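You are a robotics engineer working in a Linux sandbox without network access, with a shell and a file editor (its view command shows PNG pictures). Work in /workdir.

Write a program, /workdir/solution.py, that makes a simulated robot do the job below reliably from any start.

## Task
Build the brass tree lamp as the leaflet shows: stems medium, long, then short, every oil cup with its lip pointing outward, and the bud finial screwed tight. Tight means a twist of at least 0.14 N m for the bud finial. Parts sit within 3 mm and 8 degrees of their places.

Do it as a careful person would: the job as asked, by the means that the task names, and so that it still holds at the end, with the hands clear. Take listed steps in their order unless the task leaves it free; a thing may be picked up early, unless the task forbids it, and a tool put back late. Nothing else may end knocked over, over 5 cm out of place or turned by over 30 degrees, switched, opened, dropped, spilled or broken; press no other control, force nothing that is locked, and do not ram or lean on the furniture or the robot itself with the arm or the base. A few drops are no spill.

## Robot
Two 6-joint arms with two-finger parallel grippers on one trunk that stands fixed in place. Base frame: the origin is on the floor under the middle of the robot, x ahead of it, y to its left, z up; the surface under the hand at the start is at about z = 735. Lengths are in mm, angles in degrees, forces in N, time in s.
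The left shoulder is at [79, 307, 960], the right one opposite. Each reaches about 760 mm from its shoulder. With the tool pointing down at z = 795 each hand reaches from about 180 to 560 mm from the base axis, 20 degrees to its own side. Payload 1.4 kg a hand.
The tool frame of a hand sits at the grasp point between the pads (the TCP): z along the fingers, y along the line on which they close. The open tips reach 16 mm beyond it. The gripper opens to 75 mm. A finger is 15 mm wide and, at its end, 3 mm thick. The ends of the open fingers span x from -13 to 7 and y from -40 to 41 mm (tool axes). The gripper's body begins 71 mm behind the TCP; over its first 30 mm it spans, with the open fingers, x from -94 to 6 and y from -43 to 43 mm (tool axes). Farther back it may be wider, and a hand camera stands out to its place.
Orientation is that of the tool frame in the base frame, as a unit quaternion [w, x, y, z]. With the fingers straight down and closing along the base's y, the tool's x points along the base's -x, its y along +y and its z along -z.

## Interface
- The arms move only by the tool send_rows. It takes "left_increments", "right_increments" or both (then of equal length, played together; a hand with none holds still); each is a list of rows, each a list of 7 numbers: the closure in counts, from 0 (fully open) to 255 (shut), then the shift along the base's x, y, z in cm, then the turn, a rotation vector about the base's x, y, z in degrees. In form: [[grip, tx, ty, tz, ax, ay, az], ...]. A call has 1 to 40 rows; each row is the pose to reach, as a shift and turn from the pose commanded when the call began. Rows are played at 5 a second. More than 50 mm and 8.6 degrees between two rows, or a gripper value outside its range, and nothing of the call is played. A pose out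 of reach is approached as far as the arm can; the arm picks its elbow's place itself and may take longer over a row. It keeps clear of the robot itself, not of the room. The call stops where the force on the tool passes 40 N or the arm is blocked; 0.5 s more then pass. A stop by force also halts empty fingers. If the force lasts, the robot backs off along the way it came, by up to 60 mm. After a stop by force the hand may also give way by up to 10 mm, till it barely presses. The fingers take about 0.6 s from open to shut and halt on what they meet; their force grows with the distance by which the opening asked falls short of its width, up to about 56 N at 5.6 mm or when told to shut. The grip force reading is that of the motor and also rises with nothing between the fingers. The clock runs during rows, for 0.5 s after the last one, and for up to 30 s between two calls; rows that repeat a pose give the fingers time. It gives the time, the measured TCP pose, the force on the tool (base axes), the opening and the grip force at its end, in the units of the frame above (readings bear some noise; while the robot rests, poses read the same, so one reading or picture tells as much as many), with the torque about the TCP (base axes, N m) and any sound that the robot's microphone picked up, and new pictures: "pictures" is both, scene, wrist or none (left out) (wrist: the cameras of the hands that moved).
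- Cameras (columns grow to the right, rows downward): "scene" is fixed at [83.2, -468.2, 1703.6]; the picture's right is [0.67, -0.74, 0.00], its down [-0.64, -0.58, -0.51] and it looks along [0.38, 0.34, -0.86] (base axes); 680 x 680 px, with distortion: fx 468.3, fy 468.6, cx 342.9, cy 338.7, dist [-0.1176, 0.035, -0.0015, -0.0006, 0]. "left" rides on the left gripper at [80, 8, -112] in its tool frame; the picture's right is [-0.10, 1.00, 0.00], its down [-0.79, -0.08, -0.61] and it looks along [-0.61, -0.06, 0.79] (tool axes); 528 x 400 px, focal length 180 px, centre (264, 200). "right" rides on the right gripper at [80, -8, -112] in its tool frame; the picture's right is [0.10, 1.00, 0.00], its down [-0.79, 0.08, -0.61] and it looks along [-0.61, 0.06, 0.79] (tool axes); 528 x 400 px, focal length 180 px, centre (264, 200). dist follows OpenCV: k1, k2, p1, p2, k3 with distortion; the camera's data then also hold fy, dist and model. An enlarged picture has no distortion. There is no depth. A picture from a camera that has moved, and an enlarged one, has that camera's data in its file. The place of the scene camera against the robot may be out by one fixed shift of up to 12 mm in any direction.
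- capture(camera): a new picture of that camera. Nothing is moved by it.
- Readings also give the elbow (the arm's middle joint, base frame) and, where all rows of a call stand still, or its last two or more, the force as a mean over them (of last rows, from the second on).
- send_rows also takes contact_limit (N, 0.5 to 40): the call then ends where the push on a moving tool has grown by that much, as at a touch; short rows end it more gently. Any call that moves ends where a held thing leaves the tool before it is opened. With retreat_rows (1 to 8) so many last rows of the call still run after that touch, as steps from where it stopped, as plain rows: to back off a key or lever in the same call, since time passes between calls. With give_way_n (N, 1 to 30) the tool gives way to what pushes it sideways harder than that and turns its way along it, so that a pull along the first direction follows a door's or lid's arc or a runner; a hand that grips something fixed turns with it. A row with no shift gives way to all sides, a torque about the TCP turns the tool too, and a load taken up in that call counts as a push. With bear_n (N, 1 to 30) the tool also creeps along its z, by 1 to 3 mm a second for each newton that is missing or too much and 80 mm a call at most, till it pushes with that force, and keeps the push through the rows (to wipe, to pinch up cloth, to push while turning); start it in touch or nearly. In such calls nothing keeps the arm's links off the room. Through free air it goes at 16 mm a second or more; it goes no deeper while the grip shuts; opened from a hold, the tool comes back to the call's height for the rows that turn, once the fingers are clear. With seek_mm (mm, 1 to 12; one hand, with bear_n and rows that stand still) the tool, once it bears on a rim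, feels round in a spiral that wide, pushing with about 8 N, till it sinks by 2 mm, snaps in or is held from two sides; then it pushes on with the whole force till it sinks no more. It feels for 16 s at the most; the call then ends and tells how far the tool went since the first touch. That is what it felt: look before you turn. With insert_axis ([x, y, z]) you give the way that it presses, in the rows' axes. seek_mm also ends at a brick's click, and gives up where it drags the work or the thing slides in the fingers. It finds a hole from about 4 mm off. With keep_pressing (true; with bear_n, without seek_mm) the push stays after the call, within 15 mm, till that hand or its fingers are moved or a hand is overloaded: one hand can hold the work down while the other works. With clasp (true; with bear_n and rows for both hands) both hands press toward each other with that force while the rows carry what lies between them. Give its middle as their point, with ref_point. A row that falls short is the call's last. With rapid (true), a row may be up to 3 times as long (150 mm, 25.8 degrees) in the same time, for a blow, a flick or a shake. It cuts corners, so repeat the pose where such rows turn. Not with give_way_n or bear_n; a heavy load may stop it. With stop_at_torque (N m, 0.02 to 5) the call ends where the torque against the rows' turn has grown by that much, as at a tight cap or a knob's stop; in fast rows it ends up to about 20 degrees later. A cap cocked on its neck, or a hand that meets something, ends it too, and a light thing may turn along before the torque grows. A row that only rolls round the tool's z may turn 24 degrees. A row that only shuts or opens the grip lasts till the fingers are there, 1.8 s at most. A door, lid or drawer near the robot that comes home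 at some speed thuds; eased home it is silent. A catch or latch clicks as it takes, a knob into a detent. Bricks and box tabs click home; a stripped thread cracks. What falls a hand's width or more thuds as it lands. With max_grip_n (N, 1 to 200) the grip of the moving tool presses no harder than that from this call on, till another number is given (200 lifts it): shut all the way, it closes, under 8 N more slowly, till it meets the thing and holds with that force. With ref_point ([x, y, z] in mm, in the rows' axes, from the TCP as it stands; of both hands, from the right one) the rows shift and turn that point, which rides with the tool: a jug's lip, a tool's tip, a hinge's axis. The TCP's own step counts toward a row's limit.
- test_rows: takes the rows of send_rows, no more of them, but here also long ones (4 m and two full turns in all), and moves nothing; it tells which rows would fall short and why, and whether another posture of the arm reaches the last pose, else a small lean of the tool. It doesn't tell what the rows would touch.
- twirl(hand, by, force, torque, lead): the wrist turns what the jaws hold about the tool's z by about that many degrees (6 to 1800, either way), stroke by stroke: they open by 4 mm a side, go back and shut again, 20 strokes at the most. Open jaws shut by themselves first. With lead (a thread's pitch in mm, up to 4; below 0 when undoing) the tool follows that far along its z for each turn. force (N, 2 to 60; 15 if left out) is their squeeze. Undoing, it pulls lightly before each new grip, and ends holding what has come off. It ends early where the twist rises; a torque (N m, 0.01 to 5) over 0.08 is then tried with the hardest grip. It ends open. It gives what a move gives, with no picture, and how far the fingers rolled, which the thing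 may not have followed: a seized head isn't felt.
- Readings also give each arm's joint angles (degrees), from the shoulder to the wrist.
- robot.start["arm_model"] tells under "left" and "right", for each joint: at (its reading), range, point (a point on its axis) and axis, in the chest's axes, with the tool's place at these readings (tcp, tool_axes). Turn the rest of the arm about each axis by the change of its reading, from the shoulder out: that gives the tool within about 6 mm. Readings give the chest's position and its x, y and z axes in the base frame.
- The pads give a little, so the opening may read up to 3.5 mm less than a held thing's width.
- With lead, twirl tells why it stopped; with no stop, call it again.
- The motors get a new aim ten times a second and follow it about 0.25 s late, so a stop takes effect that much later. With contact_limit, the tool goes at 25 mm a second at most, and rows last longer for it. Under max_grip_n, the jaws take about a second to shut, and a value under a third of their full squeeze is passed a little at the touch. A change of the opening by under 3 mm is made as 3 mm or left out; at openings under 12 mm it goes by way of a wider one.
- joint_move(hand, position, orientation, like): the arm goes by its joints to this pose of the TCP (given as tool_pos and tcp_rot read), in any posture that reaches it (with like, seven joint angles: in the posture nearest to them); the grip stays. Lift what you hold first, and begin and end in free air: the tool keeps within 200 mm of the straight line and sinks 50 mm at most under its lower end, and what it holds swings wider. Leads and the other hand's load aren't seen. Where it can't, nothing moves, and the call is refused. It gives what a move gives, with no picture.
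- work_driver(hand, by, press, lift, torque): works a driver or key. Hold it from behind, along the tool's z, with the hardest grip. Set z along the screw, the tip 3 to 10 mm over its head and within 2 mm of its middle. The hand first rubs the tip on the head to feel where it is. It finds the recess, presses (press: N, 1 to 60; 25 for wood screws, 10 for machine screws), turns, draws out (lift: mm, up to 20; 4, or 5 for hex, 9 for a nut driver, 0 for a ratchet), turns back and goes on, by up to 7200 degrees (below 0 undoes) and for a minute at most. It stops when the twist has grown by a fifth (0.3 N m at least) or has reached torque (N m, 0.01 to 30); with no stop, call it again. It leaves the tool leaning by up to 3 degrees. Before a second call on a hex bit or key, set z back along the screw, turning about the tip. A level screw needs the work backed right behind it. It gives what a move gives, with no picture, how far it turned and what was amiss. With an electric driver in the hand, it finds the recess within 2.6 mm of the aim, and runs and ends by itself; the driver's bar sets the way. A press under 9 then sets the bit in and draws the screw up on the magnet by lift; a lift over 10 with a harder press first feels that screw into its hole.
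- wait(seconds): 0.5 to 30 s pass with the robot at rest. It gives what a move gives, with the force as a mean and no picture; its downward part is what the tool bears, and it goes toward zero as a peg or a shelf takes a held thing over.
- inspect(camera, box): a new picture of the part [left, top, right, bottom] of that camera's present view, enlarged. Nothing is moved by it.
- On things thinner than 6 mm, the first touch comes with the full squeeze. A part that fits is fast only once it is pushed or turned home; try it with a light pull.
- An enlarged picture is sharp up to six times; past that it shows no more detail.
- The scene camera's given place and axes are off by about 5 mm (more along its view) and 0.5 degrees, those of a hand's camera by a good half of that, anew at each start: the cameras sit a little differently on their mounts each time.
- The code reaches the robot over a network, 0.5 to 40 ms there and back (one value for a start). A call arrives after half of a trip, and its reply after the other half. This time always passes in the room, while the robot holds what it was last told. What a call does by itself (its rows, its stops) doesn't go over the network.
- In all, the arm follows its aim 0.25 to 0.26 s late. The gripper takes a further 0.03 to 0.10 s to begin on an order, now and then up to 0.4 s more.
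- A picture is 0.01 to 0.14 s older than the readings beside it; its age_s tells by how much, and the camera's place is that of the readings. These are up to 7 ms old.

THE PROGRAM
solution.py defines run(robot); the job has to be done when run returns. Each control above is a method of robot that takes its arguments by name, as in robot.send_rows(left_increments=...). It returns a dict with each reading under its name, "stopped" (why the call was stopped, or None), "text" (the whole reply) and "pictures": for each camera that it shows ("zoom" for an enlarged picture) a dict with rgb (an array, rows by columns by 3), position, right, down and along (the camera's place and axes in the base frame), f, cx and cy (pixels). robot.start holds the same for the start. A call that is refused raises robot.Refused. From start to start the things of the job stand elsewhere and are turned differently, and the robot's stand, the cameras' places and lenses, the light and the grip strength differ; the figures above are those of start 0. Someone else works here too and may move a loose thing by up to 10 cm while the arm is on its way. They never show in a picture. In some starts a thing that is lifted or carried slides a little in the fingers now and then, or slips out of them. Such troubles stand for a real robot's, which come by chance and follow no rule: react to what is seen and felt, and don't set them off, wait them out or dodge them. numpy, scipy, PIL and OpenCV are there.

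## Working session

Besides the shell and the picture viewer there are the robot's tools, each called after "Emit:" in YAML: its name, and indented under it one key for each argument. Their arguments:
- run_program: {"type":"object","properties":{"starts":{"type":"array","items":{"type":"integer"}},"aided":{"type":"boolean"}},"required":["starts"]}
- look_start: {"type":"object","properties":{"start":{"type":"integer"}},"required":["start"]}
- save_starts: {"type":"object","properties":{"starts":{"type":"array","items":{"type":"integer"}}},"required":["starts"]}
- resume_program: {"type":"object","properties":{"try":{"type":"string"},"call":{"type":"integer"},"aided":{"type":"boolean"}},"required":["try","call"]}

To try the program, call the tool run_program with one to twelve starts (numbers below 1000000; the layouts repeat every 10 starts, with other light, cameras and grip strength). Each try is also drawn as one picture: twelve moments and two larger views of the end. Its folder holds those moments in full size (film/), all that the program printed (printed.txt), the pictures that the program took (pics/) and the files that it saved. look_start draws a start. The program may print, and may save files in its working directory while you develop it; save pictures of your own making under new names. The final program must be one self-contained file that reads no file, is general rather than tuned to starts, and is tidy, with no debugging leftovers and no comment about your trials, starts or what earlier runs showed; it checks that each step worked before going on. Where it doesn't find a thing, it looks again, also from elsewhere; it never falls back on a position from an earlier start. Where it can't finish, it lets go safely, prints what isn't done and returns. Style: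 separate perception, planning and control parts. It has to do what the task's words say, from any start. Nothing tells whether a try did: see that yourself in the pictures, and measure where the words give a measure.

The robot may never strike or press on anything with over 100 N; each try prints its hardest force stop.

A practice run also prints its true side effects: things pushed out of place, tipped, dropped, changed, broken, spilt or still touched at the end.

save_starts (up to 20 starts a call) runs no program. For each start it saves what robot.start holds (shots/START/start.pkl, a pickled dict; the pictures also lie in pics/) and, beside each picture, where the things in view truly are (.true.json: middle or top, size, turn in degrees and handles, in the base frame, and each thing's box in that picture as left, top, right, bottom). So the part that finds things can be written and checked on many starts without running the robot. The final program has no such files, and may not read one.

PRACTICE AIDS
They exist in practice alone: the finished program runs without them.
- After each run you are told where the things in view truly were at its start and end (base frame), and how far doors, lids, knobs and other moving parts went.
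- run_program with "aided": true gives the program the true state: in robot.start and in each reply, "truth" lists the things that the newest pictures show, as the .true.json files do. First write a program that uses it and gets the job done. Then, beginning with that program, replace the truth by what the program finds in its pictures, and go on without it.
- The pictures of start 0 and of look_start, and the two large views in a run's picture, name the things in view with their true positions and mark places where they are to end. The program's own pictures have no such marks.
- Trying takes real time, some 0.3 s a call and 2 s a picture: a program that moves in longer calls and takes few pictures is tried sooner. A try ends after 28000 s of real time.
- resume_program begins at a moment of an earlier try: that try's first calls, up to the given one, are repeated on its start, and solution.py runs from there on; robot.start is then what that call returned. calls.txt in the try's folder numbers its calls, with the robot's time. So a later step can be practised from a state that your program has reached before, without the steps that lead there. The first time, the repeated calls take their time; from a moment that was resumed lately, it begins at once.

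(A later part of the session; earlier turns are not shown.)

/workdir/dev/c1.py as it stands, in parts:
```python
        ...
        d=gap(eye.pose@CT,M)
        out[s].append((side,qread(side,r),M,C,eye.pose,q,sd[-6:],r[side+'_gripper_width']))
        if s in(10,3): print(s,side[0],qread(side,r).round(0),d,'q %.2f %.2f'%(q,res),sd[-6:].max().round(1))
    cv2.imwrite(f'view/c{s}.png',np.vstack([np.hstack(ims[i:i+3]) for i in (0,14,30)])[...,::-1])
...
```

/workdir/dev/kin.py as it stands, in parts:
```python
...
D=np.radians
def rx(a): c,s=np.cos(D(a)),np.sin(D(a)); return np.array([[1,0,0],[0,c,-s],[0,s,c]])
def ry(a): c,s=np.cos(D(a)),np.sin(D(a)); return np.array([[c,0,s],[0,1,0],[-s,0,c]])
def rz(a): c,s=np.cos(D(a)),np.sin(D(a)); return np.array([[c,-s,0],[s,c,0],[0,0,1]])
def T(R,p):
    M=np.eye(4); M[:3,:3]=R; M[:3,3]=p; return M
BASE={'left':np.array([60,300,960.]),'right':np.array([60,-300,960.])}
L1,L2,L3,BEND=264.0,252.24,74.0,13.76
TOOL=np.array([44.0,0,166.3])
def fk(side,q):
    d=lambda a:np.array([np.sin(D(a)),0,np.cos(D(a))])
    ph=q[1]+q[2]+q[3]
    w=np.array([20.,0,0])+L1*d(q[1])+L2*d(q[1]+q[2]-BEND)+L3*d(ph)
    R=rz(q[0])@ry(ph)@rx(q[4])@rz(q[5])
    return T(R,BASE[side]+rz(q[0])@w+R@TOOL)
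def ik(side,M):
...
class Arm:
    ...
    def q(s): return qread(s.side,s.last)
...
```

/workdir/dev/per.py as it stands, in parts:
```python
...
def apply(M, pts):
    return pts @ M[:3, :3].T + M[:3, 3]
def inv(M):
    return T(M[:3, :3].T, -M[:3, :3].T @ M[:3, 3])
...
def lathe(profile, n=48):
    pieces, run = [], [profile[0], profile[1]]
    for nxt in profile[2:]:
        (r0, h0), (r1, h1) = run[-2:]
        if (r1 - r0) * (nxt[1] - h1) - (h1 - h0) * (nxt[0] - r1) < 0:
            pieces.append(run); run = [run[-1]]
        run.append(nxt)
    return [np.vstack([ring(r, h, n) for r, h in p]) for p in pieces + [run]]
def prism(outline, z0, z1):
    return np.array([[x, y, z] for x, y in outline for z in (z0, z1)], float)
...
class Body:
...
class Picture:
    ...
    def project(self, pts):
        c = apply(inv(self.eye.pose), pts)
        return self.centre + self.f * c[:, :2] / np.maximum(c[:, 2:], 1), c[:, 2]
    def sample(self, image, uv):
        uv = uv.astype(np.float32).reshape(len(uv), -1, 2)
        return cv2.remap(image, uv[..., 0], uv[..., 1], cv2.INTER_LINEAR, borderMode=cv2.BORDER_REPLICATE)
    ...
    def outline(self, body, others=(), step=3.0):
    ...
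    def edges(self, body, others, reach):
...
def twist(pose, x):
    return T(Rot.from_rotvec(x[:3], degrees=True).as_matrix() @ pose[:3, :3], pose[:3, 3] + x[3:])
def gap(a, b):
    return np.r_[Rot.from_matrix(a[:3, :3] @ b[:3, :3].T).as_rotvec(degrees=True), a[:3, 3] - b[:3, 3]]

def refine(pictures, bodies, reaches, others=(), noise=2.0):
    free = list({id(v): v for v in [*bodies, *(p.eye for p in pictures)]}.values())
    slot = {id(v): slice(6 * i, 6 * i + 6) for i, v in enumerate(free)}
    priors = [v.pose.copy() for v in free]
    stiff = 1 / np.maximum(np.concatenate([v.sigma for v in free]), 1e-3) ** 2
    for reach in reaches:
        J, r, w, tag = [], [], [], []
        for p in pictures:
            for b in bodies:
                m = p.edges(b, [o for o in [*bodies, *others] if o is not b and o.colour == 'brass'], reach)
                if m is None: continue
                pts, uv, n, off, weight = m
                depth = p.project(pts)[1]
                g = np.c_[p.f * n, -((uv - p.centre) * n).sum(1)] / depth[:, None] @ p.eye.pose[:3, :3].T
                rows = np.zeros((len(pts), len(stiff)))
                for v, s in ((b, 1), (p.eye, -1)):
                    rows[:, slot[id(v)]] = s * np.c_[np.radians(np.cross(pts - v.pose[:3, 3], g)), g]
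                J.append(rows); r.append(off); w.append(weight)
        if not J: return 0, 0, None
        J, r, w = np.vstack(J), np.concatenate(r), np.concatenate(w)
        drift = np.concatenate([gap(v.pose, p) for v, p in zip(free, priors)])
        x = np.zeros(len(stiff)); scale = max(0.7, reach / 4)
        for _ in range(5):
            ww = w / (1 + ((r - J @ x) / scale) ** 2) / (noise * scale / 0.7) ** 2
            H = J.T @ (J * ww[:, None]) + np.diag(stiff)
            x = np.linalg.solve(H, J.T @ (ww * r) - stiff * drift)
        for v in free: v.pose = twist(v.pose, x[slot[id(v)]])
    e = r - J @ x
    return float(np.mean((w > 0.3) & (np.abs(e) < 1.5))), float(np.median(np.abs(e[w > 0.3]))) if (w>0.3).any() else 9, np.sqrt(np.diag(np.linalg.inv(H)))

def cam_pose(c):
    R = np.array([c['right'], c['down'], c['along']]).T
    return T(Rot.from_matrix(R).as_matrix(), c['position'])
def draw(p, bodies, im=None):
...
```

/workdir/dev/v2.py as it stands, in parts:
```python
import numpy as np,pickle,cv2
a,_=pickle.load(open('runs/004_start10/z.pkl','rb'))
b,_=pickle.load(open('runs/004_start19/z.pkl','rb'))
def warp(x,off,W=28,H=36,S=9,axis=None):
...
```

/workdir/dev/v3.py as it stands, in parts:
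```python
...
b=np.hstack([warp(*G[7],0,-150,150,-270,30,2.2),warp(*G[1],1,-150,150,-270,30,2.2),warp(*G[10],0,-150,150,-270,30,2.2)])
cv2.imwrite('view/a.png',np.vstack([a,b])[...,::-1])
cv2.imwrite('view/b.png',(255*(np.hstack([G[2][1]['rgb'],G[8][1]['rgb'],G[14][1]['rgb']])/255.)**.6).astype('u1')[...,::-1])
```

View /workdir/view/c3.png

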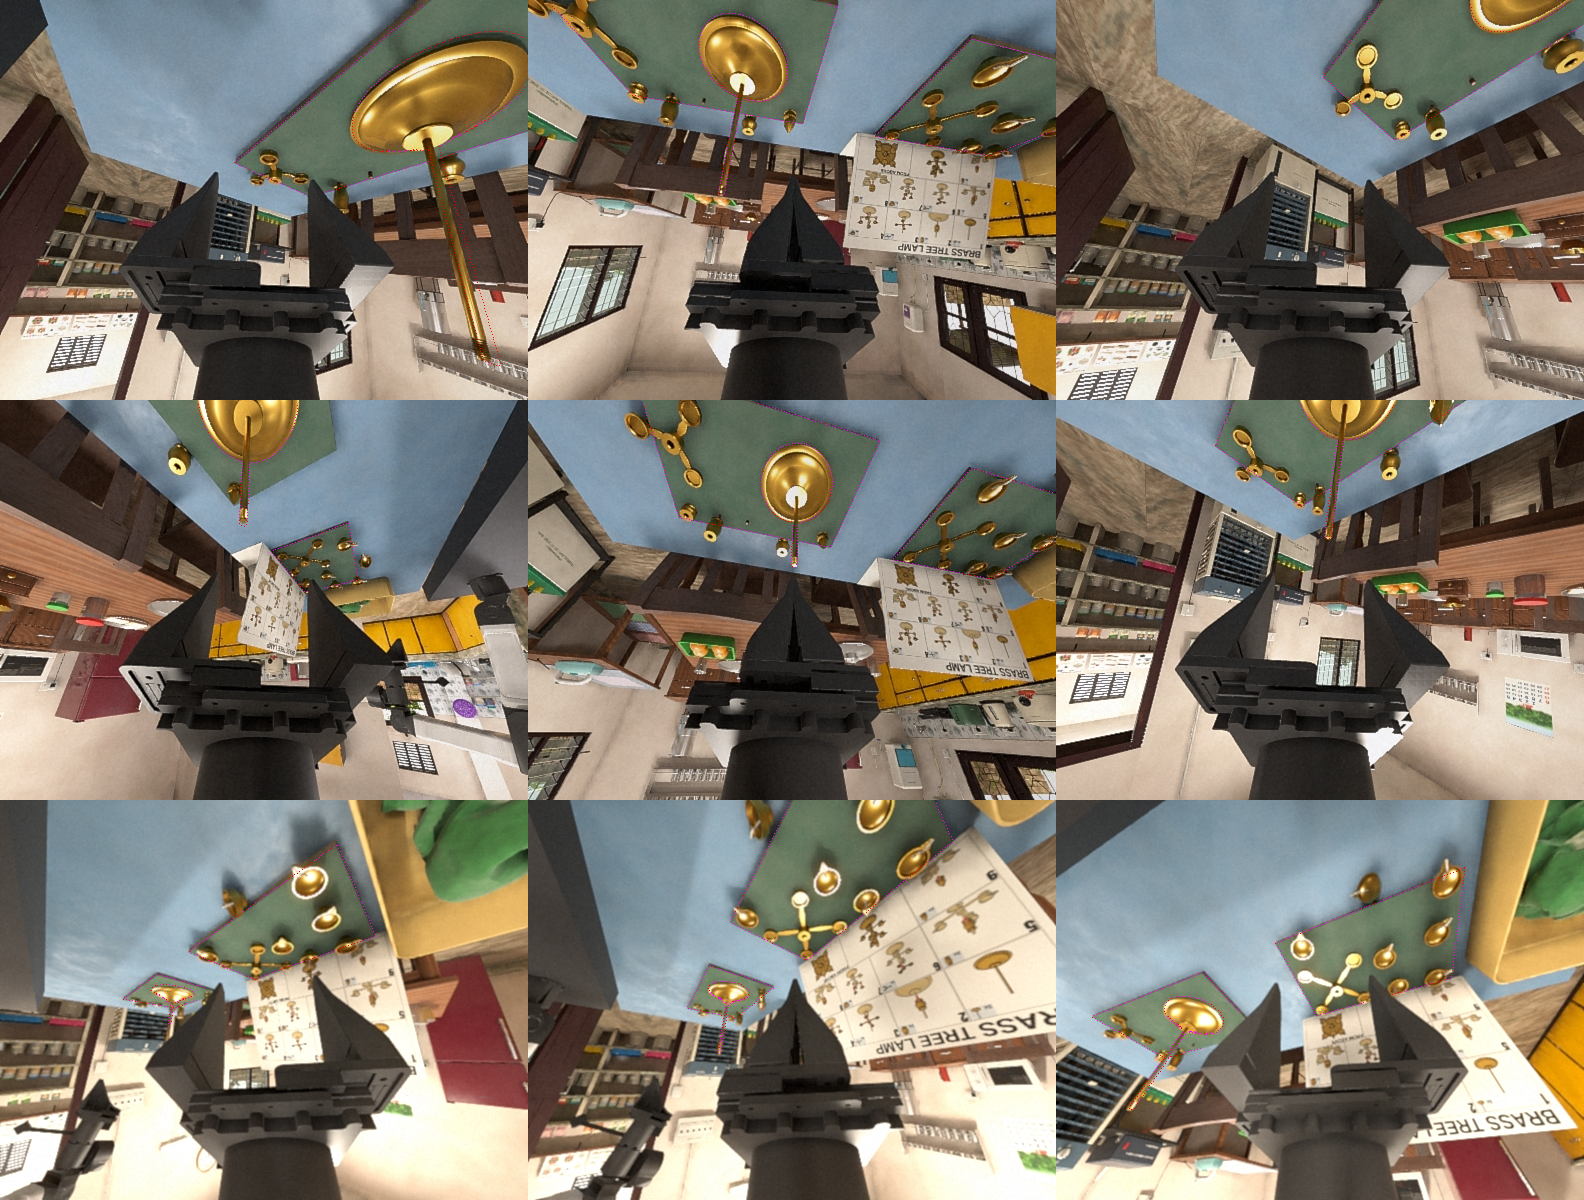

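```bash
cd /workdir; sed -i 's/, np.sqrt(np.diag(np.linalg.inv(H)))/, H/' dev/per.py; sed -i 's/sd\[-6:\],r\[/sd[-6:,-6:],r[/; s/if s in(10,3): print.*//' dev/c1.py; python3 dev/c1.py; cat > dev/c2.py <<'EOF'
import sys; sys.path.insert(0,'/workdir/dev')
from per import *
import pickle
from scipy.optimize import least_squares
np.set_printoptions(precision=2,suppress=True,linewidth=190)
out=pickle.load(open('dev/c1.pkl','rb'))
def torques(side,q):
    # gravity torque of a rough mass model
    def U(q):
        d=lambda a:np.cos(D(a)); ph=q[1]+q[2]+q[3]
        M=fk(side,q); ze=L1*d(q[1]); z4=ze+L2*d(q[1]+q[2]-BEND); zw=z4+L3*d(ph)
        zg=apply(M,np.array([[-40,0,-95.]]))[0,2]-960
        return 9.81e-3*(1.4*ze*.5+1.0*(ze+.5*(z4-ze))+.45*(z4+zw)/2+.4*zw+.7*zg)
    return -np.array([(U(q+1e-3*e)-U(q-1e-3*e))/D(2e-3) for e in np.eye(6)])
for s in out:
  for side in('right','left'):
    L=[o for o in out[s] if o[0]==side and o[5]>0.6]
    X0=np.mean([inv(o[2])@o[3] for o in L],0); X0=T(Rot.from_matrix(X0[:3,:3]).as_matrix(),X0[:3,3])
    qs=[ik(side,o[2]) for o in L]; tq=[torques(side,q) for q in qs]
    W=[np.linalg.cholesky(np.linalg.inv(np.linalg.inv(o[6])+np.diag([.05,.05,.05,.2,.2,.2])**2)).T for o in L]
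    for name,sg in [('off',[2]*6+[.3]*3+[2.5]*3+[1e-3]*6+[1e-3]*6),('off+sag',[2]*6+[.3]*3+[2.5]*3+[.1,.1,.1,.5,.5,.5]+[1e-3]*6),('off+sag+play',[2]*6+[.3]*3+[2.5]*3+[.1,.1,.1,.5,.5,.5]+[.5]*6)]:
        sg=np.array(sg)
        def err(x): return np.array([gap(fk(side,q+x[:6]+x[12:18]*t+x[18:]*np.tanh(t/.05))@twist(X0,x[6:12]),o[4]) for q,o,t in zip(qs,L,tq)])
        f=lambda y: np.r_[np.concatenate([w@e for w,e in zip(W,err(y*sg))]),y]
        r=least_squares(f,np.zeros(24),loss='soft_l1',f_scale=2); x=r.x*sg
        good=[np.sqrt(np.diag(np.linalg.inv(o[6]))).max()<1.6 for o in L]
        print(s,side,name,'cost %.0f'%r.cost,len(L),'rms',np.sqrt((err(x)[good]**2).mean(0)),'|',x[:6],x[6:12] if name=='off' else x[12:18], x[18:] if 'play' in name else '')
EOF
python3 dev/c2.py
```

```text
10 right off cost 246 19 rms [0.28 0.41 0.18 2.27 2.2  2.47] | [ 0.64 -0.07  0.38 -1.25  1.54 -1.07] [-0.08 -0.71 -0.07 -2.01  1.85 -3.35] 
10 right off+sag cost 236 19 rms [0.26 0.43 0.18 2.43 2.1  2.58] | [ 0.65 -0.49  0.95 -1.64  1.53 -1.08] [-0.    0.04 -0.01 -0.13 -0.54  0.  ] 
10 right off+sag+play cost 236 19 rms [0.26 0.44 0.18 2.42 2.11 2.6 ] | [ 0.65 -0.46  0.82 -1.46  1.53 -1.07] [-0.    0.04 -0.   -0.12 -0.58  0.  ] [ 0.   -0.03  0.05 -0.14  0.02  0.02]
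10 left off cost 647 20 rms [0.31 0.32 0.22 1.91 2.29 3.63] | [ 1.11  1.22 -1.68  3.43  1.65 -0.77] [-0.02 -0.39  0.02  2.44 -1.12  2.13] 
10 left off+sag cost 469 20 rms [0.39 0.41 0.19 1.61 1.99 2.59] | [ 1.05  1.8  -6.55  3.79  1.71 -0.77] [ 0.   -0.07  0.81  0.03  0.57 -0.  ] 
10 left off+sag+play cost 454 20 rms [0.37 0.43 0.2  1.59 2.05 2.65] | [ 1.03  1.87 -5.54  3.6   1.73 -0.79] [ 0.   -0.08  0.66 -0.09  0.32 -0.  ] [ 0.    0.11 -0.21  0.21  0.03 -0.02]
3 right off cost 836 18 rms [0.36 0.32 0.23 2.85 5.74 2.55] | [-0.31  2.23 -1.86  3.35  1.58  0.59] [-0.04 -0.07 -0.06 -5.3   3.03 -0.43] 
3 right off+sag cost 760 18 rms [0.39 0.31 0.2  1.86 5.07 2.22] | [ 0.04  2.88 -3.62  4.32  1.81  0.94] [-0.   -0.14  0.19  0.59  3.42 -0.  ] 
3 right off+sag+play cost 748 18 rms [0.42 0.36 0.2  2.   4.89 2.28] | [-0.07  2.65 -3.28  4.51  1.73  0.85] [ 0.   -0.14  0.17  0.65  2.2  -0.  ] [ 0.    0.14 -0.16 -0.03  0.45 -0.01]
3 left off cost 416 20 rms [0.33 0.21 0.13 1.57 1.08 2.48] | [ 0.57  0.87 -0.65  1.76  0.56 -0.69] [-0.18 -0.32  0.09  1.46 -4.46 -1.62] 
3 left off+sag cost 314 20 rms [0.31 0.34 0.13 1.25 1.1  2.17] | [ 0.5   1.3  -3.49  2.18  0.59 -0.73] [-0.   -0.04  0.38  0.39 -0.57  0.  ] 
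3 left off+sag+play cost 303 20 rms [0.29 0.33 0.13 1.23 1.15 2.17] | [ 0.47  1.31 -2.88  1.97  0.57 -0.75] [ 0.   -0.05  0.31  0.17 -0.25  0.  ] [-0.    0.08 -0.15  0.18 -0.08  0.01]
6 right off cost 319 18 rms [0.27 0.39 0.19 1.86 3.22 2.89] | [-0.09 -0.37 -0.22 -1.18 -1.08  0.01] [-0.04 -0.58  0.04  5.6  -1.68 -5.42] 
6 right off+sag cost 271 18 rms [0.21 0.31 0.2  1.66 2.91 2.58] | [-0.09 -1.55  1.09 -1.78 -1.08  0.01] [ 0.    0.1  -0.08  0.11 -0.6   0.  ] 
6 right off+sag+play cost 268 18 rms [0.21 0.3  0.21 1.68 2.89 2.48] | [-0.1  -1.48  1.27 -2.21 -1.1  -0.  ] [ 0.    0.1  -0.12  0.1  -0.97  0.  ] [-0.   -0.09  0.08  0.43  0.08  0.02]
6 left off cost 827 20 rms [0.31 0.38 0.15 3.75 4.11 4.78] | [-0.02 -1.79  2.44 -4.26  1.51  1.87] [ -0.41  -0.74   0.1   10.01  -1.81 -10.91] 
6 left off+sag cost 605 20 rms [0.31 0.57 0.14 3.43 4.41 3.02] | [ 0.12 -3.78  8.28 -4.53  1.65  2.01] [-0.    0.19 -1.03  1.41  0.67  0.  ] 
6 left off+sag+play cost 601 20 rms [0.31 0.55 0.15 3.43 4.38 3.  ] | [ 0.09 -3.51  8.21 -4.37  1.62  1.98] [-0.    0.17 -1.1   1.26  0.34  0.  ] [ 0.   -0.17  0.23  0.14  0.11  0.03]
7 right off cost 201 19 rms [0.24 0.3  0.23 1.74 2.16 1.79] | [ 0.73 -0.32  0.52 -1.09  1.79 -0.53] [ 0.32 -0.38 -0.07  1.33  1.97 -5.61] 
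7 right off+sag cost 197 19 rms [0.24 0.27 0.23 1.63 2.13 1.69] | [ 0.73 -0.6   0.73 -1.23  1.8  -0.53] [-0.    0.02 -0.01  0.12 -0.05  0.  ] 
7 right off+sag+play cost 191 19 rms [0.23 0.28 0.22 1.62 2.13 1.67] | [ 0.72 -0.54  0.59 -0.86  1.79 -0.53] [-0.    0.02 -0.    0.2  -0.49  0.  ] [ 0.   -0.03  0.04 -0.25  0.17  0.05]
7 left off cost 259 20 rms [0.14 0.29 0.17 2.16 1.5  1.94] | [ 0.42 -0.1   0.72 -1.36  1.43  1.6 ] [-0.03 -0.64 -0.01 -1.83  1.18 -3.04] 
7 left off+sag cost 192 20 rms [0.15 0.28 0.15 1.62 1.63 1.42] | [ 0.42 -1.19  2.34 -1.4   1.42  1.6 ] [ 0.    0.09 -0.27  0.73  0.69 -0.  ] 
7 left off+sag+play cost 190 20 rms [0.15 0.28 0.15 1.61 1.62 1.42] | [ 0.41 -1.09  2.29 -1.43  1.42  1.6 ] [-0.    0.08 -0.29  0.64  0.5  -0.  ] [-0.   -0.07  0.13  0.06  0.03 -0.01]
```

```bash
cd /workdir; cat > dev/c3.py <<'EOF'
import sys; sys.path.insert(0,'/workdir/dev')
from per import *
import pickle
from scipy.optimize import least_squares
np.set_printoptions(precision=2,suppress=True,linewidth=190)
out=pickle.load(open('dev/c1.pkl','rb'))
def frames(side,q):
    F=[T(np.eye(3),BASE[side])]
    F.append(F[-1]@T(rz(q[0]),[0,0,0])@T(np.eye(3),[20,0,0]))
    F.append(F[-1]@T(ry(q[1]),[0,0,0])@T(np.eye(3),[0,0,L1]))
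    F.append(F[-1]@T(ry(q[2]-BEND),[0,0,0])@T(np.eye(3),[0,0,L2]))
    F.append(F[-1]@T(ry(q[3]+BEND),[0,0,0])@T(np.eye(3),[0,0,L3]))
    F.append(F[-1]@T(rx(q[4]),[0,0,0]))
    F.append(F[-1]@T(rz(q[5]),[0,0,0])@T(np.eye(3),TOOL))
    return F
AX=[2,1,1,1,0,2]
def cols(F,o):
    R=F[:3,:3]; return np.block([[R,np.zeros((3,3))],[np.radians(np.cross(R.T,o-F[:3,3]).T),R]])
for s in out:
  for side in('right','left'):
    L=[o for o in out[s] if o[0]==side and o[5]>0.6]
    X0=np.mean([inv(o[2])@o[3] for o in L],0); X0=T(Rot.from_matrix(X0[:3,:3]).as_matrix(),X0[:3,3])
    res={}
    for name in ['off','off+geo','off+lin','off+sin','off+shift','off+sin2','off+rot']:
        A=[];y=[];C=[]
        for o in L:
            q=ik(side,o[2]); F=frames(side,q); E=o[2]@X0; c=[cols(f,E[:3,3]) for f in F]
            Jq=np.stack([c[i][:,AX[i]] for i in range(6)],1)
            B=[Jq*2,cols(E,E[:3,3])*[.3,.3,.3,2.5,2.5,2.5]]
            if 'geo' in name: B+=[x*[.7,.7,.7,3,3,3] for x in c]
            if 'lin' in name: B+=[Jq*D(q-[0,20,90,50,0,0])*1]
            if 'sin' in name: B+=[Jq*np.sin(D(q))*1,Jq*np.cos(D(q))*1]
            if 'sin2' in name: B+=[Jq*np.sin(2*D(q))*.5,Jq*np.cos(2*D(q))*.5]
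            if 'shift' in name: B+=[c[0]*[.5,.5,.5,10,10,10]]
            if 'rot' in name: 
                Jt=np.stack([cols(F[i],o[2][:3,3])[:,AX[i]] for i in range(6)],1); Jt[:3]=0; B+=[Jt*2]
            A.append(np.hstack(B)); y.append(gap(o[4],E)); C.append(np.linalg.inv(o[6])+np.diag([.05,.05,.05,.2,.2,.2])**2)
        W=[np.linalg.cholesky(np.linalg.inv(c)).T for c in C]
        AA=np.vstack([w@a for w,a in zip(W,A)]); yy=np.concatenate([w@v for w,v in zip(W,y)])
        x=np.linalg.solve(AA.T@AA+np.eye(AA.shape[1]),AA.T@yy)
        good=[np.sqrt(np.diag(c)).max()<1.6 for c in C]
        e=np.array([v-a@x for a,v in zip(A,y)])
        res[name]='%s %.0f (%.2f %.1f)'%(name,((AA@x-yy)**2).sum()+x@x,np.sqrt((e[good][:,:3]**2).mean()),np.sqrt((e[good][:,3:]**2).mean()))
    print(s,side[0],*res.values())
EOF
python3 dev/c3.py
```

```text
10 r off 832 (0.31 2.3) off+geo 260 (0.18 1.2) off+lin 723 (0.34 2.4) off+sin 705 (0.34 2.4) off+shift 314 (0.20 1.3) off+sin2 666 (0.34 2.4) off+rot 806 (0.29 2.3)
10 l off 3437 (0.28 2.7) off+geo 216 (0.12 0.7) off+lin 2119 (0.36 2.4) off+sin 1925 (0.35 2.3) off+shift 266 (0.12 0.8) off+sin2 1891 (0.35 2.3) off+rot 3227 (0.24 2.5)
3 r off 5586 (0.40 3.9) off+geo 219 (0.19 1.3) off+lin 2867 (0.45 3.1) off+sin 2647 (0.46 3.1) off+shift 286 (0.22 1.5) off+sin2 2430 (0.46 3.0) off+rot 4778 (0.39 3.7)
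3 l off 1886 (0.24 2.0) off+geo 254 (0.11 0.7) off+lin 1178 (0.28 2.0) off+sin 1091 (0.27 1.9) off+shift 352 (0.11 0.7) off+sin2 1056 (0.27 1.9) off+rot 1787 (0.22 1.9)
6 r off 1219 (0.31 2.8) off+geo 241 (0.18 1.3) off+lin 514 (0.29 2.3) off+sin 500 (0.28 2.3) off+shift 270 (0.21 1.4) off+sin2 474 (0.28 2.2) off+rot 1057 (0.28 2.8)
6 l off 4454 (0.34 4.3) off+geo 265 (0.19 1.5) off+lin 1765 (0.47 3.5) off+sin 1707 (0.46 3.5) off+shift 318 (0.20 1.6) off+sin2 1659 (0.46 3.5) off+rot 4095 (0.31 4.1)
7 r off 662 (0.26 1.9) off+geo 305 (0.21 1.4) off+lin 622 (0.25 1.9) off+sin 610 (0.25 1.9) off+shift 339 (0.23 1.5) off+sin2 561 (0.26 1.8) off+rot 610 (0.24 1.8)
7 l off 868 (0.20 1.8) off+geo 157 (0.12 0.8) off+lin 597 (0.21 1.6) off+sin 540 (0.21 1.5) off+shift 229 (0.14 0.9) off+sin2 526 (0.21 1.5) off+rot 782 (0.19 1.7)
```

```bash
cd /workdir
cat > dev/s1.py <<'EOF'
import sys; sys.path.insert(0,'/workdir/dev')
from per import *
import pickle,json
from scipy.optimize import least_squares
from scipy.spatial import cKDTree
np.set_printoptions(precision=1,suppress=True,linewidth=190)
a,_=pickle.load(open('runs/004_start10/z.pkl','rb'))
b,_=pickle.load(open('runs/004_start19/z.pkl','rb'))
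def z7(i):
    c=json.load(open(f'runs/003_start7/pics/{i:03d}_zoom.json')); c['rgb']=cv2.imread(f'runs/003_start7/pics/{i:03d}_zoom.png')[...,::-1].copy(); return c
def coarse(p,body,rad):
    pts,uv,n=p.outline(body); m=cv2.GaussianBlur(p.maps[body.colour],(0,0),2)
    best=max(((p.sample(m,uv+[dx,dy]-3*n)-p.sample(m,uv+[dx,dy]+3*n)).sum(),dx,dy) for dx in range(-rad,rad+1,3) for dy in range(-rad,rad+1,3))
    d=p.project(body.pose[None,:3,3])[1][0]; body.pose[:3,3]+=p.eye.pose[:3,:2]@np.array(best[1:])*d/p.f
def shapefit(name,make,x0,obs,sig=1.0):
    x0=np.array(x0,float); x=x0.copy(); S=[]
    for c,pose in obs:
        p=Picture(c,Body([],cam_pose(c),[0]*6)); bd=Body(make(x),pose,[1,1,8,6,6,6]); coarse(p,bd,75); S.append((p,bd))
    for it in range(4):
        tg=[]
        for p,bd in S:
            bd.pieces=make(x); q=refine([p],[bd],[10,6,4] if it==0 else [4,3]); pts,uv,n,off,w=p.edges(bd,[],6 if it<2 else 3); k=w>.5; tg.append((uv+off[:,None]*n)[k])
        def f(y):
            r=[]
            for i,((p,bd),t) in enumerate(zip(S,tg)):
                pp=twist(bd.pose,np.r_[0,0,y[len(x)+3*i+2]*(name in('cup','c3','c4')),p.eye.pose[:3,:2]@y[len(x)+3*i:len(x)+3*i+2]])
                _,uv,n=p.outline(Body(make(y[:len(x)]),pp,[0]*6),step=1.5); j=cKDTree(uv).query(t)[1]; r.append(((t-uv[j])*n[j]).sum(1))
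            return np.concatenate(r+[(y[:len(x)]-x0)/sig*2])
        y=np.r_[x,np.zeros(3*len(S))]
        for _ in range(2):
            r=f(y); J=np.stack([(f(y+.15*e)-f(y-.15*e))/.3 for e in np.eye(len(y))],1); w=1/(1+r**2); w[-len(x):]=1
            y-=np.linalg.solve(J.T@(J*w[:,None])+np.eye(len(y))*.1,J.T@(w*r))
        x=y[:len(x)]
    ims=[]
    for p,bd in S:
        bd.pieces=make(x); q=refine([p],[bd],[4,3,3]); im=draw(p,[bd]); uv=p.outline(bd)[1]; c=(uv.min(0)+uv.max(0))/2; s=max(np.ptp(uv,axis=0))/2+8
        ims.append(cv2.resize(cv2.getRectSubPix(im,(int(2*s),int(2*s)),tuple(c)),(380,380),interpolation=cv2.INTER_AREA if s>190 else cv2.INTER_LINEAR)); print('   q %.2f %.2f'%q[:2],bd.pose[:3,3],np.degrees(np.arctan2(bd.pose[1,0],bd.pose[0,0])).round(1))
    print(name,x); return ims
def stem(H,hs):
    def make(x):
        half=[(x[0],-H/2),(x[1],-H/2+1.2),(x[2],-H/2+4),(x[3],-H/2+4.5)]+[(r,-h) for r,h in zip(x[4:],hs)]
        return lathe(half+[(r,-h) for r,h in half[::-1] if h<0])
    return make
P=lambda p,R=np.eye(3):T(R,p)
if __name__=='__main__':
  ims=[]
  ims+=shapefit('medium',stem(44,[13,9,5,2.2,0]),[13.3,14.4,13,11.8,14,16.3,18,18.7,19],[(a[0][2],P(a[0][1])),(b[0][2],P(b[0][1]))])
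  ims+=shapefit('long',stem(60,[18,12,6,0]),[13.3,14.4,13,11.8,13.5,14.8,15.7,16],[(b[6][2],P(b[6][1])),(a[6][2],P(a[6][1],rz(88)@ry(90)))])
  ims+=shapefit('short',stem(28,[6.5,4,2,0]),[13.3,14.4,13,11.8,13.5,15.3,16.2,16.5],[(a[11][2],P(a[11][1])),(b[11][2],P(b[11][1]))])
  fin=lambda x:lathe([(x[0],0),(x[1],1.5),(x[0],2.8),(x[0],13),(x[1],14.3),(x[0],16),(x[2],16.1),(x[3],21),(x[4],27),(x[5],34),(x[6],43),(x[7],52)])
  ims+=shapefit('fin',fin,[13.5,14.3,8.5,12,13.3,11,5.5,.6],[(a[12][2],P(a[12][1],rz(-57)@ry(90))@T(np.eye(3),[0,0,-26]))])
  cup=lambda x:lathe([(x[0]-1,0),(x[0],1),(x[0],x[1]),(x[2],x[3]),(x[4],x[5]),(x[4],x[6]-1.5),(x[7],x[6])])+[prism([(19,x[8]),(x[9],x[10]),(x[9],-x[10]),(19,-x[8])],x[11],x[6])]
  cp=lambda p,y:P(p,rz(y))@T(np.eye(3),[-6.5,0,-13])
  ims+=shapefit('cup',cup,[11.2,7.5,17.5,11,20.7,16,23,21.4,7,33,1.2,19.5],[(a[5][2],cp(a[5][1],175)),(b[5][2],cp(b[5][1],-54)),(z7(7),cp([486,275,760],-110)),(z7(7),cp([416,360,760],60)),(z7(8),cp([398,84,760],-155))])
  def crown(n,ph):
    def make(x):
        arm=lathe([(x[1],0),(x[1],x[2])]); out=lathe([(13.5,0),(13.5,21.3),(x[3],22.4),(13.5,24)])
        for k in range(n):
            M=T(rz(ph+k*360/n),[0,0,0])
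            out+=[apply(M,arm[0]+[x[0],0,0]),apply(M,prism([(12,x[4]),(x[5],x[6]),(x[0]-13,x[7]),(x[0]-13,-x[7]),(x[5],-x[6]),(12,-x[4])],x[8],x[9]))]
        return out
    return make
  ims+=shapefit('c4',crown(4,45),[80,15.5,11,14.5,4,40,6,3,1,6],[(z7(8),P([520,140,747])),(a[1][2],P([520,140,747])),(b[1][2],P([520,140,747]))],3)
  foot=lambda x:lathe([(x[0],0),(x[0],x[1]),(65,x[2]),(58,x[3]),(48,x[4]),(36,x[5]),(26,x[6]),(19,x[7]),(x[8],36.5),(x[8],x[9]),(x[10],x[9]+.01),(x[10],232),(3,233)],96)
  ims+=shapefit('foot',foot,[73,5,9,15,21,27,32,36,21,41,4],[(a[13][2],P([478,-260,747])),(b[13][2],P([478,-260,747])),(z7(6),P([478,-260,747]))],3)
  ims+=[ims[0]*0]*(-len(ims)%5)
  cv2.imwrite('view/a.png',np.vstack([np.hstack(ims[i:i+5]) for i in range(0,len(ims),5)])[...,::-1])
EOF
time python3 dev/s1.py
```

```text
   q 0.88 0.43 [ 667.7 -363.8  758.6] 0.1
   q 0.94 0.15 [ 601.  -253.   767.9] -2.7
medium [13.6 14.3 12.8 11.6 12.8 15.4 17.5 18.4 18.6]
   q 0.80 0.21 [ 568.5 -400.8  778.7] 0.6
   q 0.11 0.69 [ 633.8 -512.6  748.3] -81.2
long [13.5 14.4 13.1 11.6 12.6 13.9 15.2 15.7]
   q 0.93 0.14 [ 549.1 -462.1  763.7] 0.9
   q 0.88 0.29 [ 603.2 -514.4  760.8] -3.2
short [13.4 14.4 13.2 12.  12.6 14.5 15.9 16.3]
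   q 0.88 0.20 [ 652.9 -262.5  751.8] 116.1
fin [13.1 13.8  8.  11.6 13.3 11.2  5.7  0.5]
   q 0.88 0.25 [387.1 215.5 756.5] 175.1
   q 0.68 0.18 [392.  162.3 749.5] -54.0
   q 0.94 0.14 [472.5 268.8 756.6] -110.7
   q 0.94 0.13 [397.6 344.2 755.4] 60.4
   q 0.97 0.11 [386.7  75.9 762.2] -154.8
cup [10.9  7.5 17.2 11.4 20.8 16.3 24.6 22.3  8.4 32.5  1.4 21. ]
   q 0.87 0.26 [502.6 129.6 761.2] 0.1
   q 0.92 0.19 [514.1 150.5 752.5] 0.4
   q 0.90 0.20 [523.5 135.8 748.2] 0.1
c4 [79.7 15.8 10.9 14.8  4.  39.9  6.4  3.4  0.6  5.6]
   q 0.74 0.19 [ 478.6 -245.2  750.3] 0.8
   q 0.77 0.17 [ 485.6 -258.7  748.1] -1.1
   q 0.87 0.31 [ 463.7 -271.7  754.5] -2.3
foot [73.3  4.4  9.4 15.1 21.  27.6 32.5 35.7 20.5 38.9  3.7]
real	0m10.746s
user	0m10.671s
sys	0m0.172s
```

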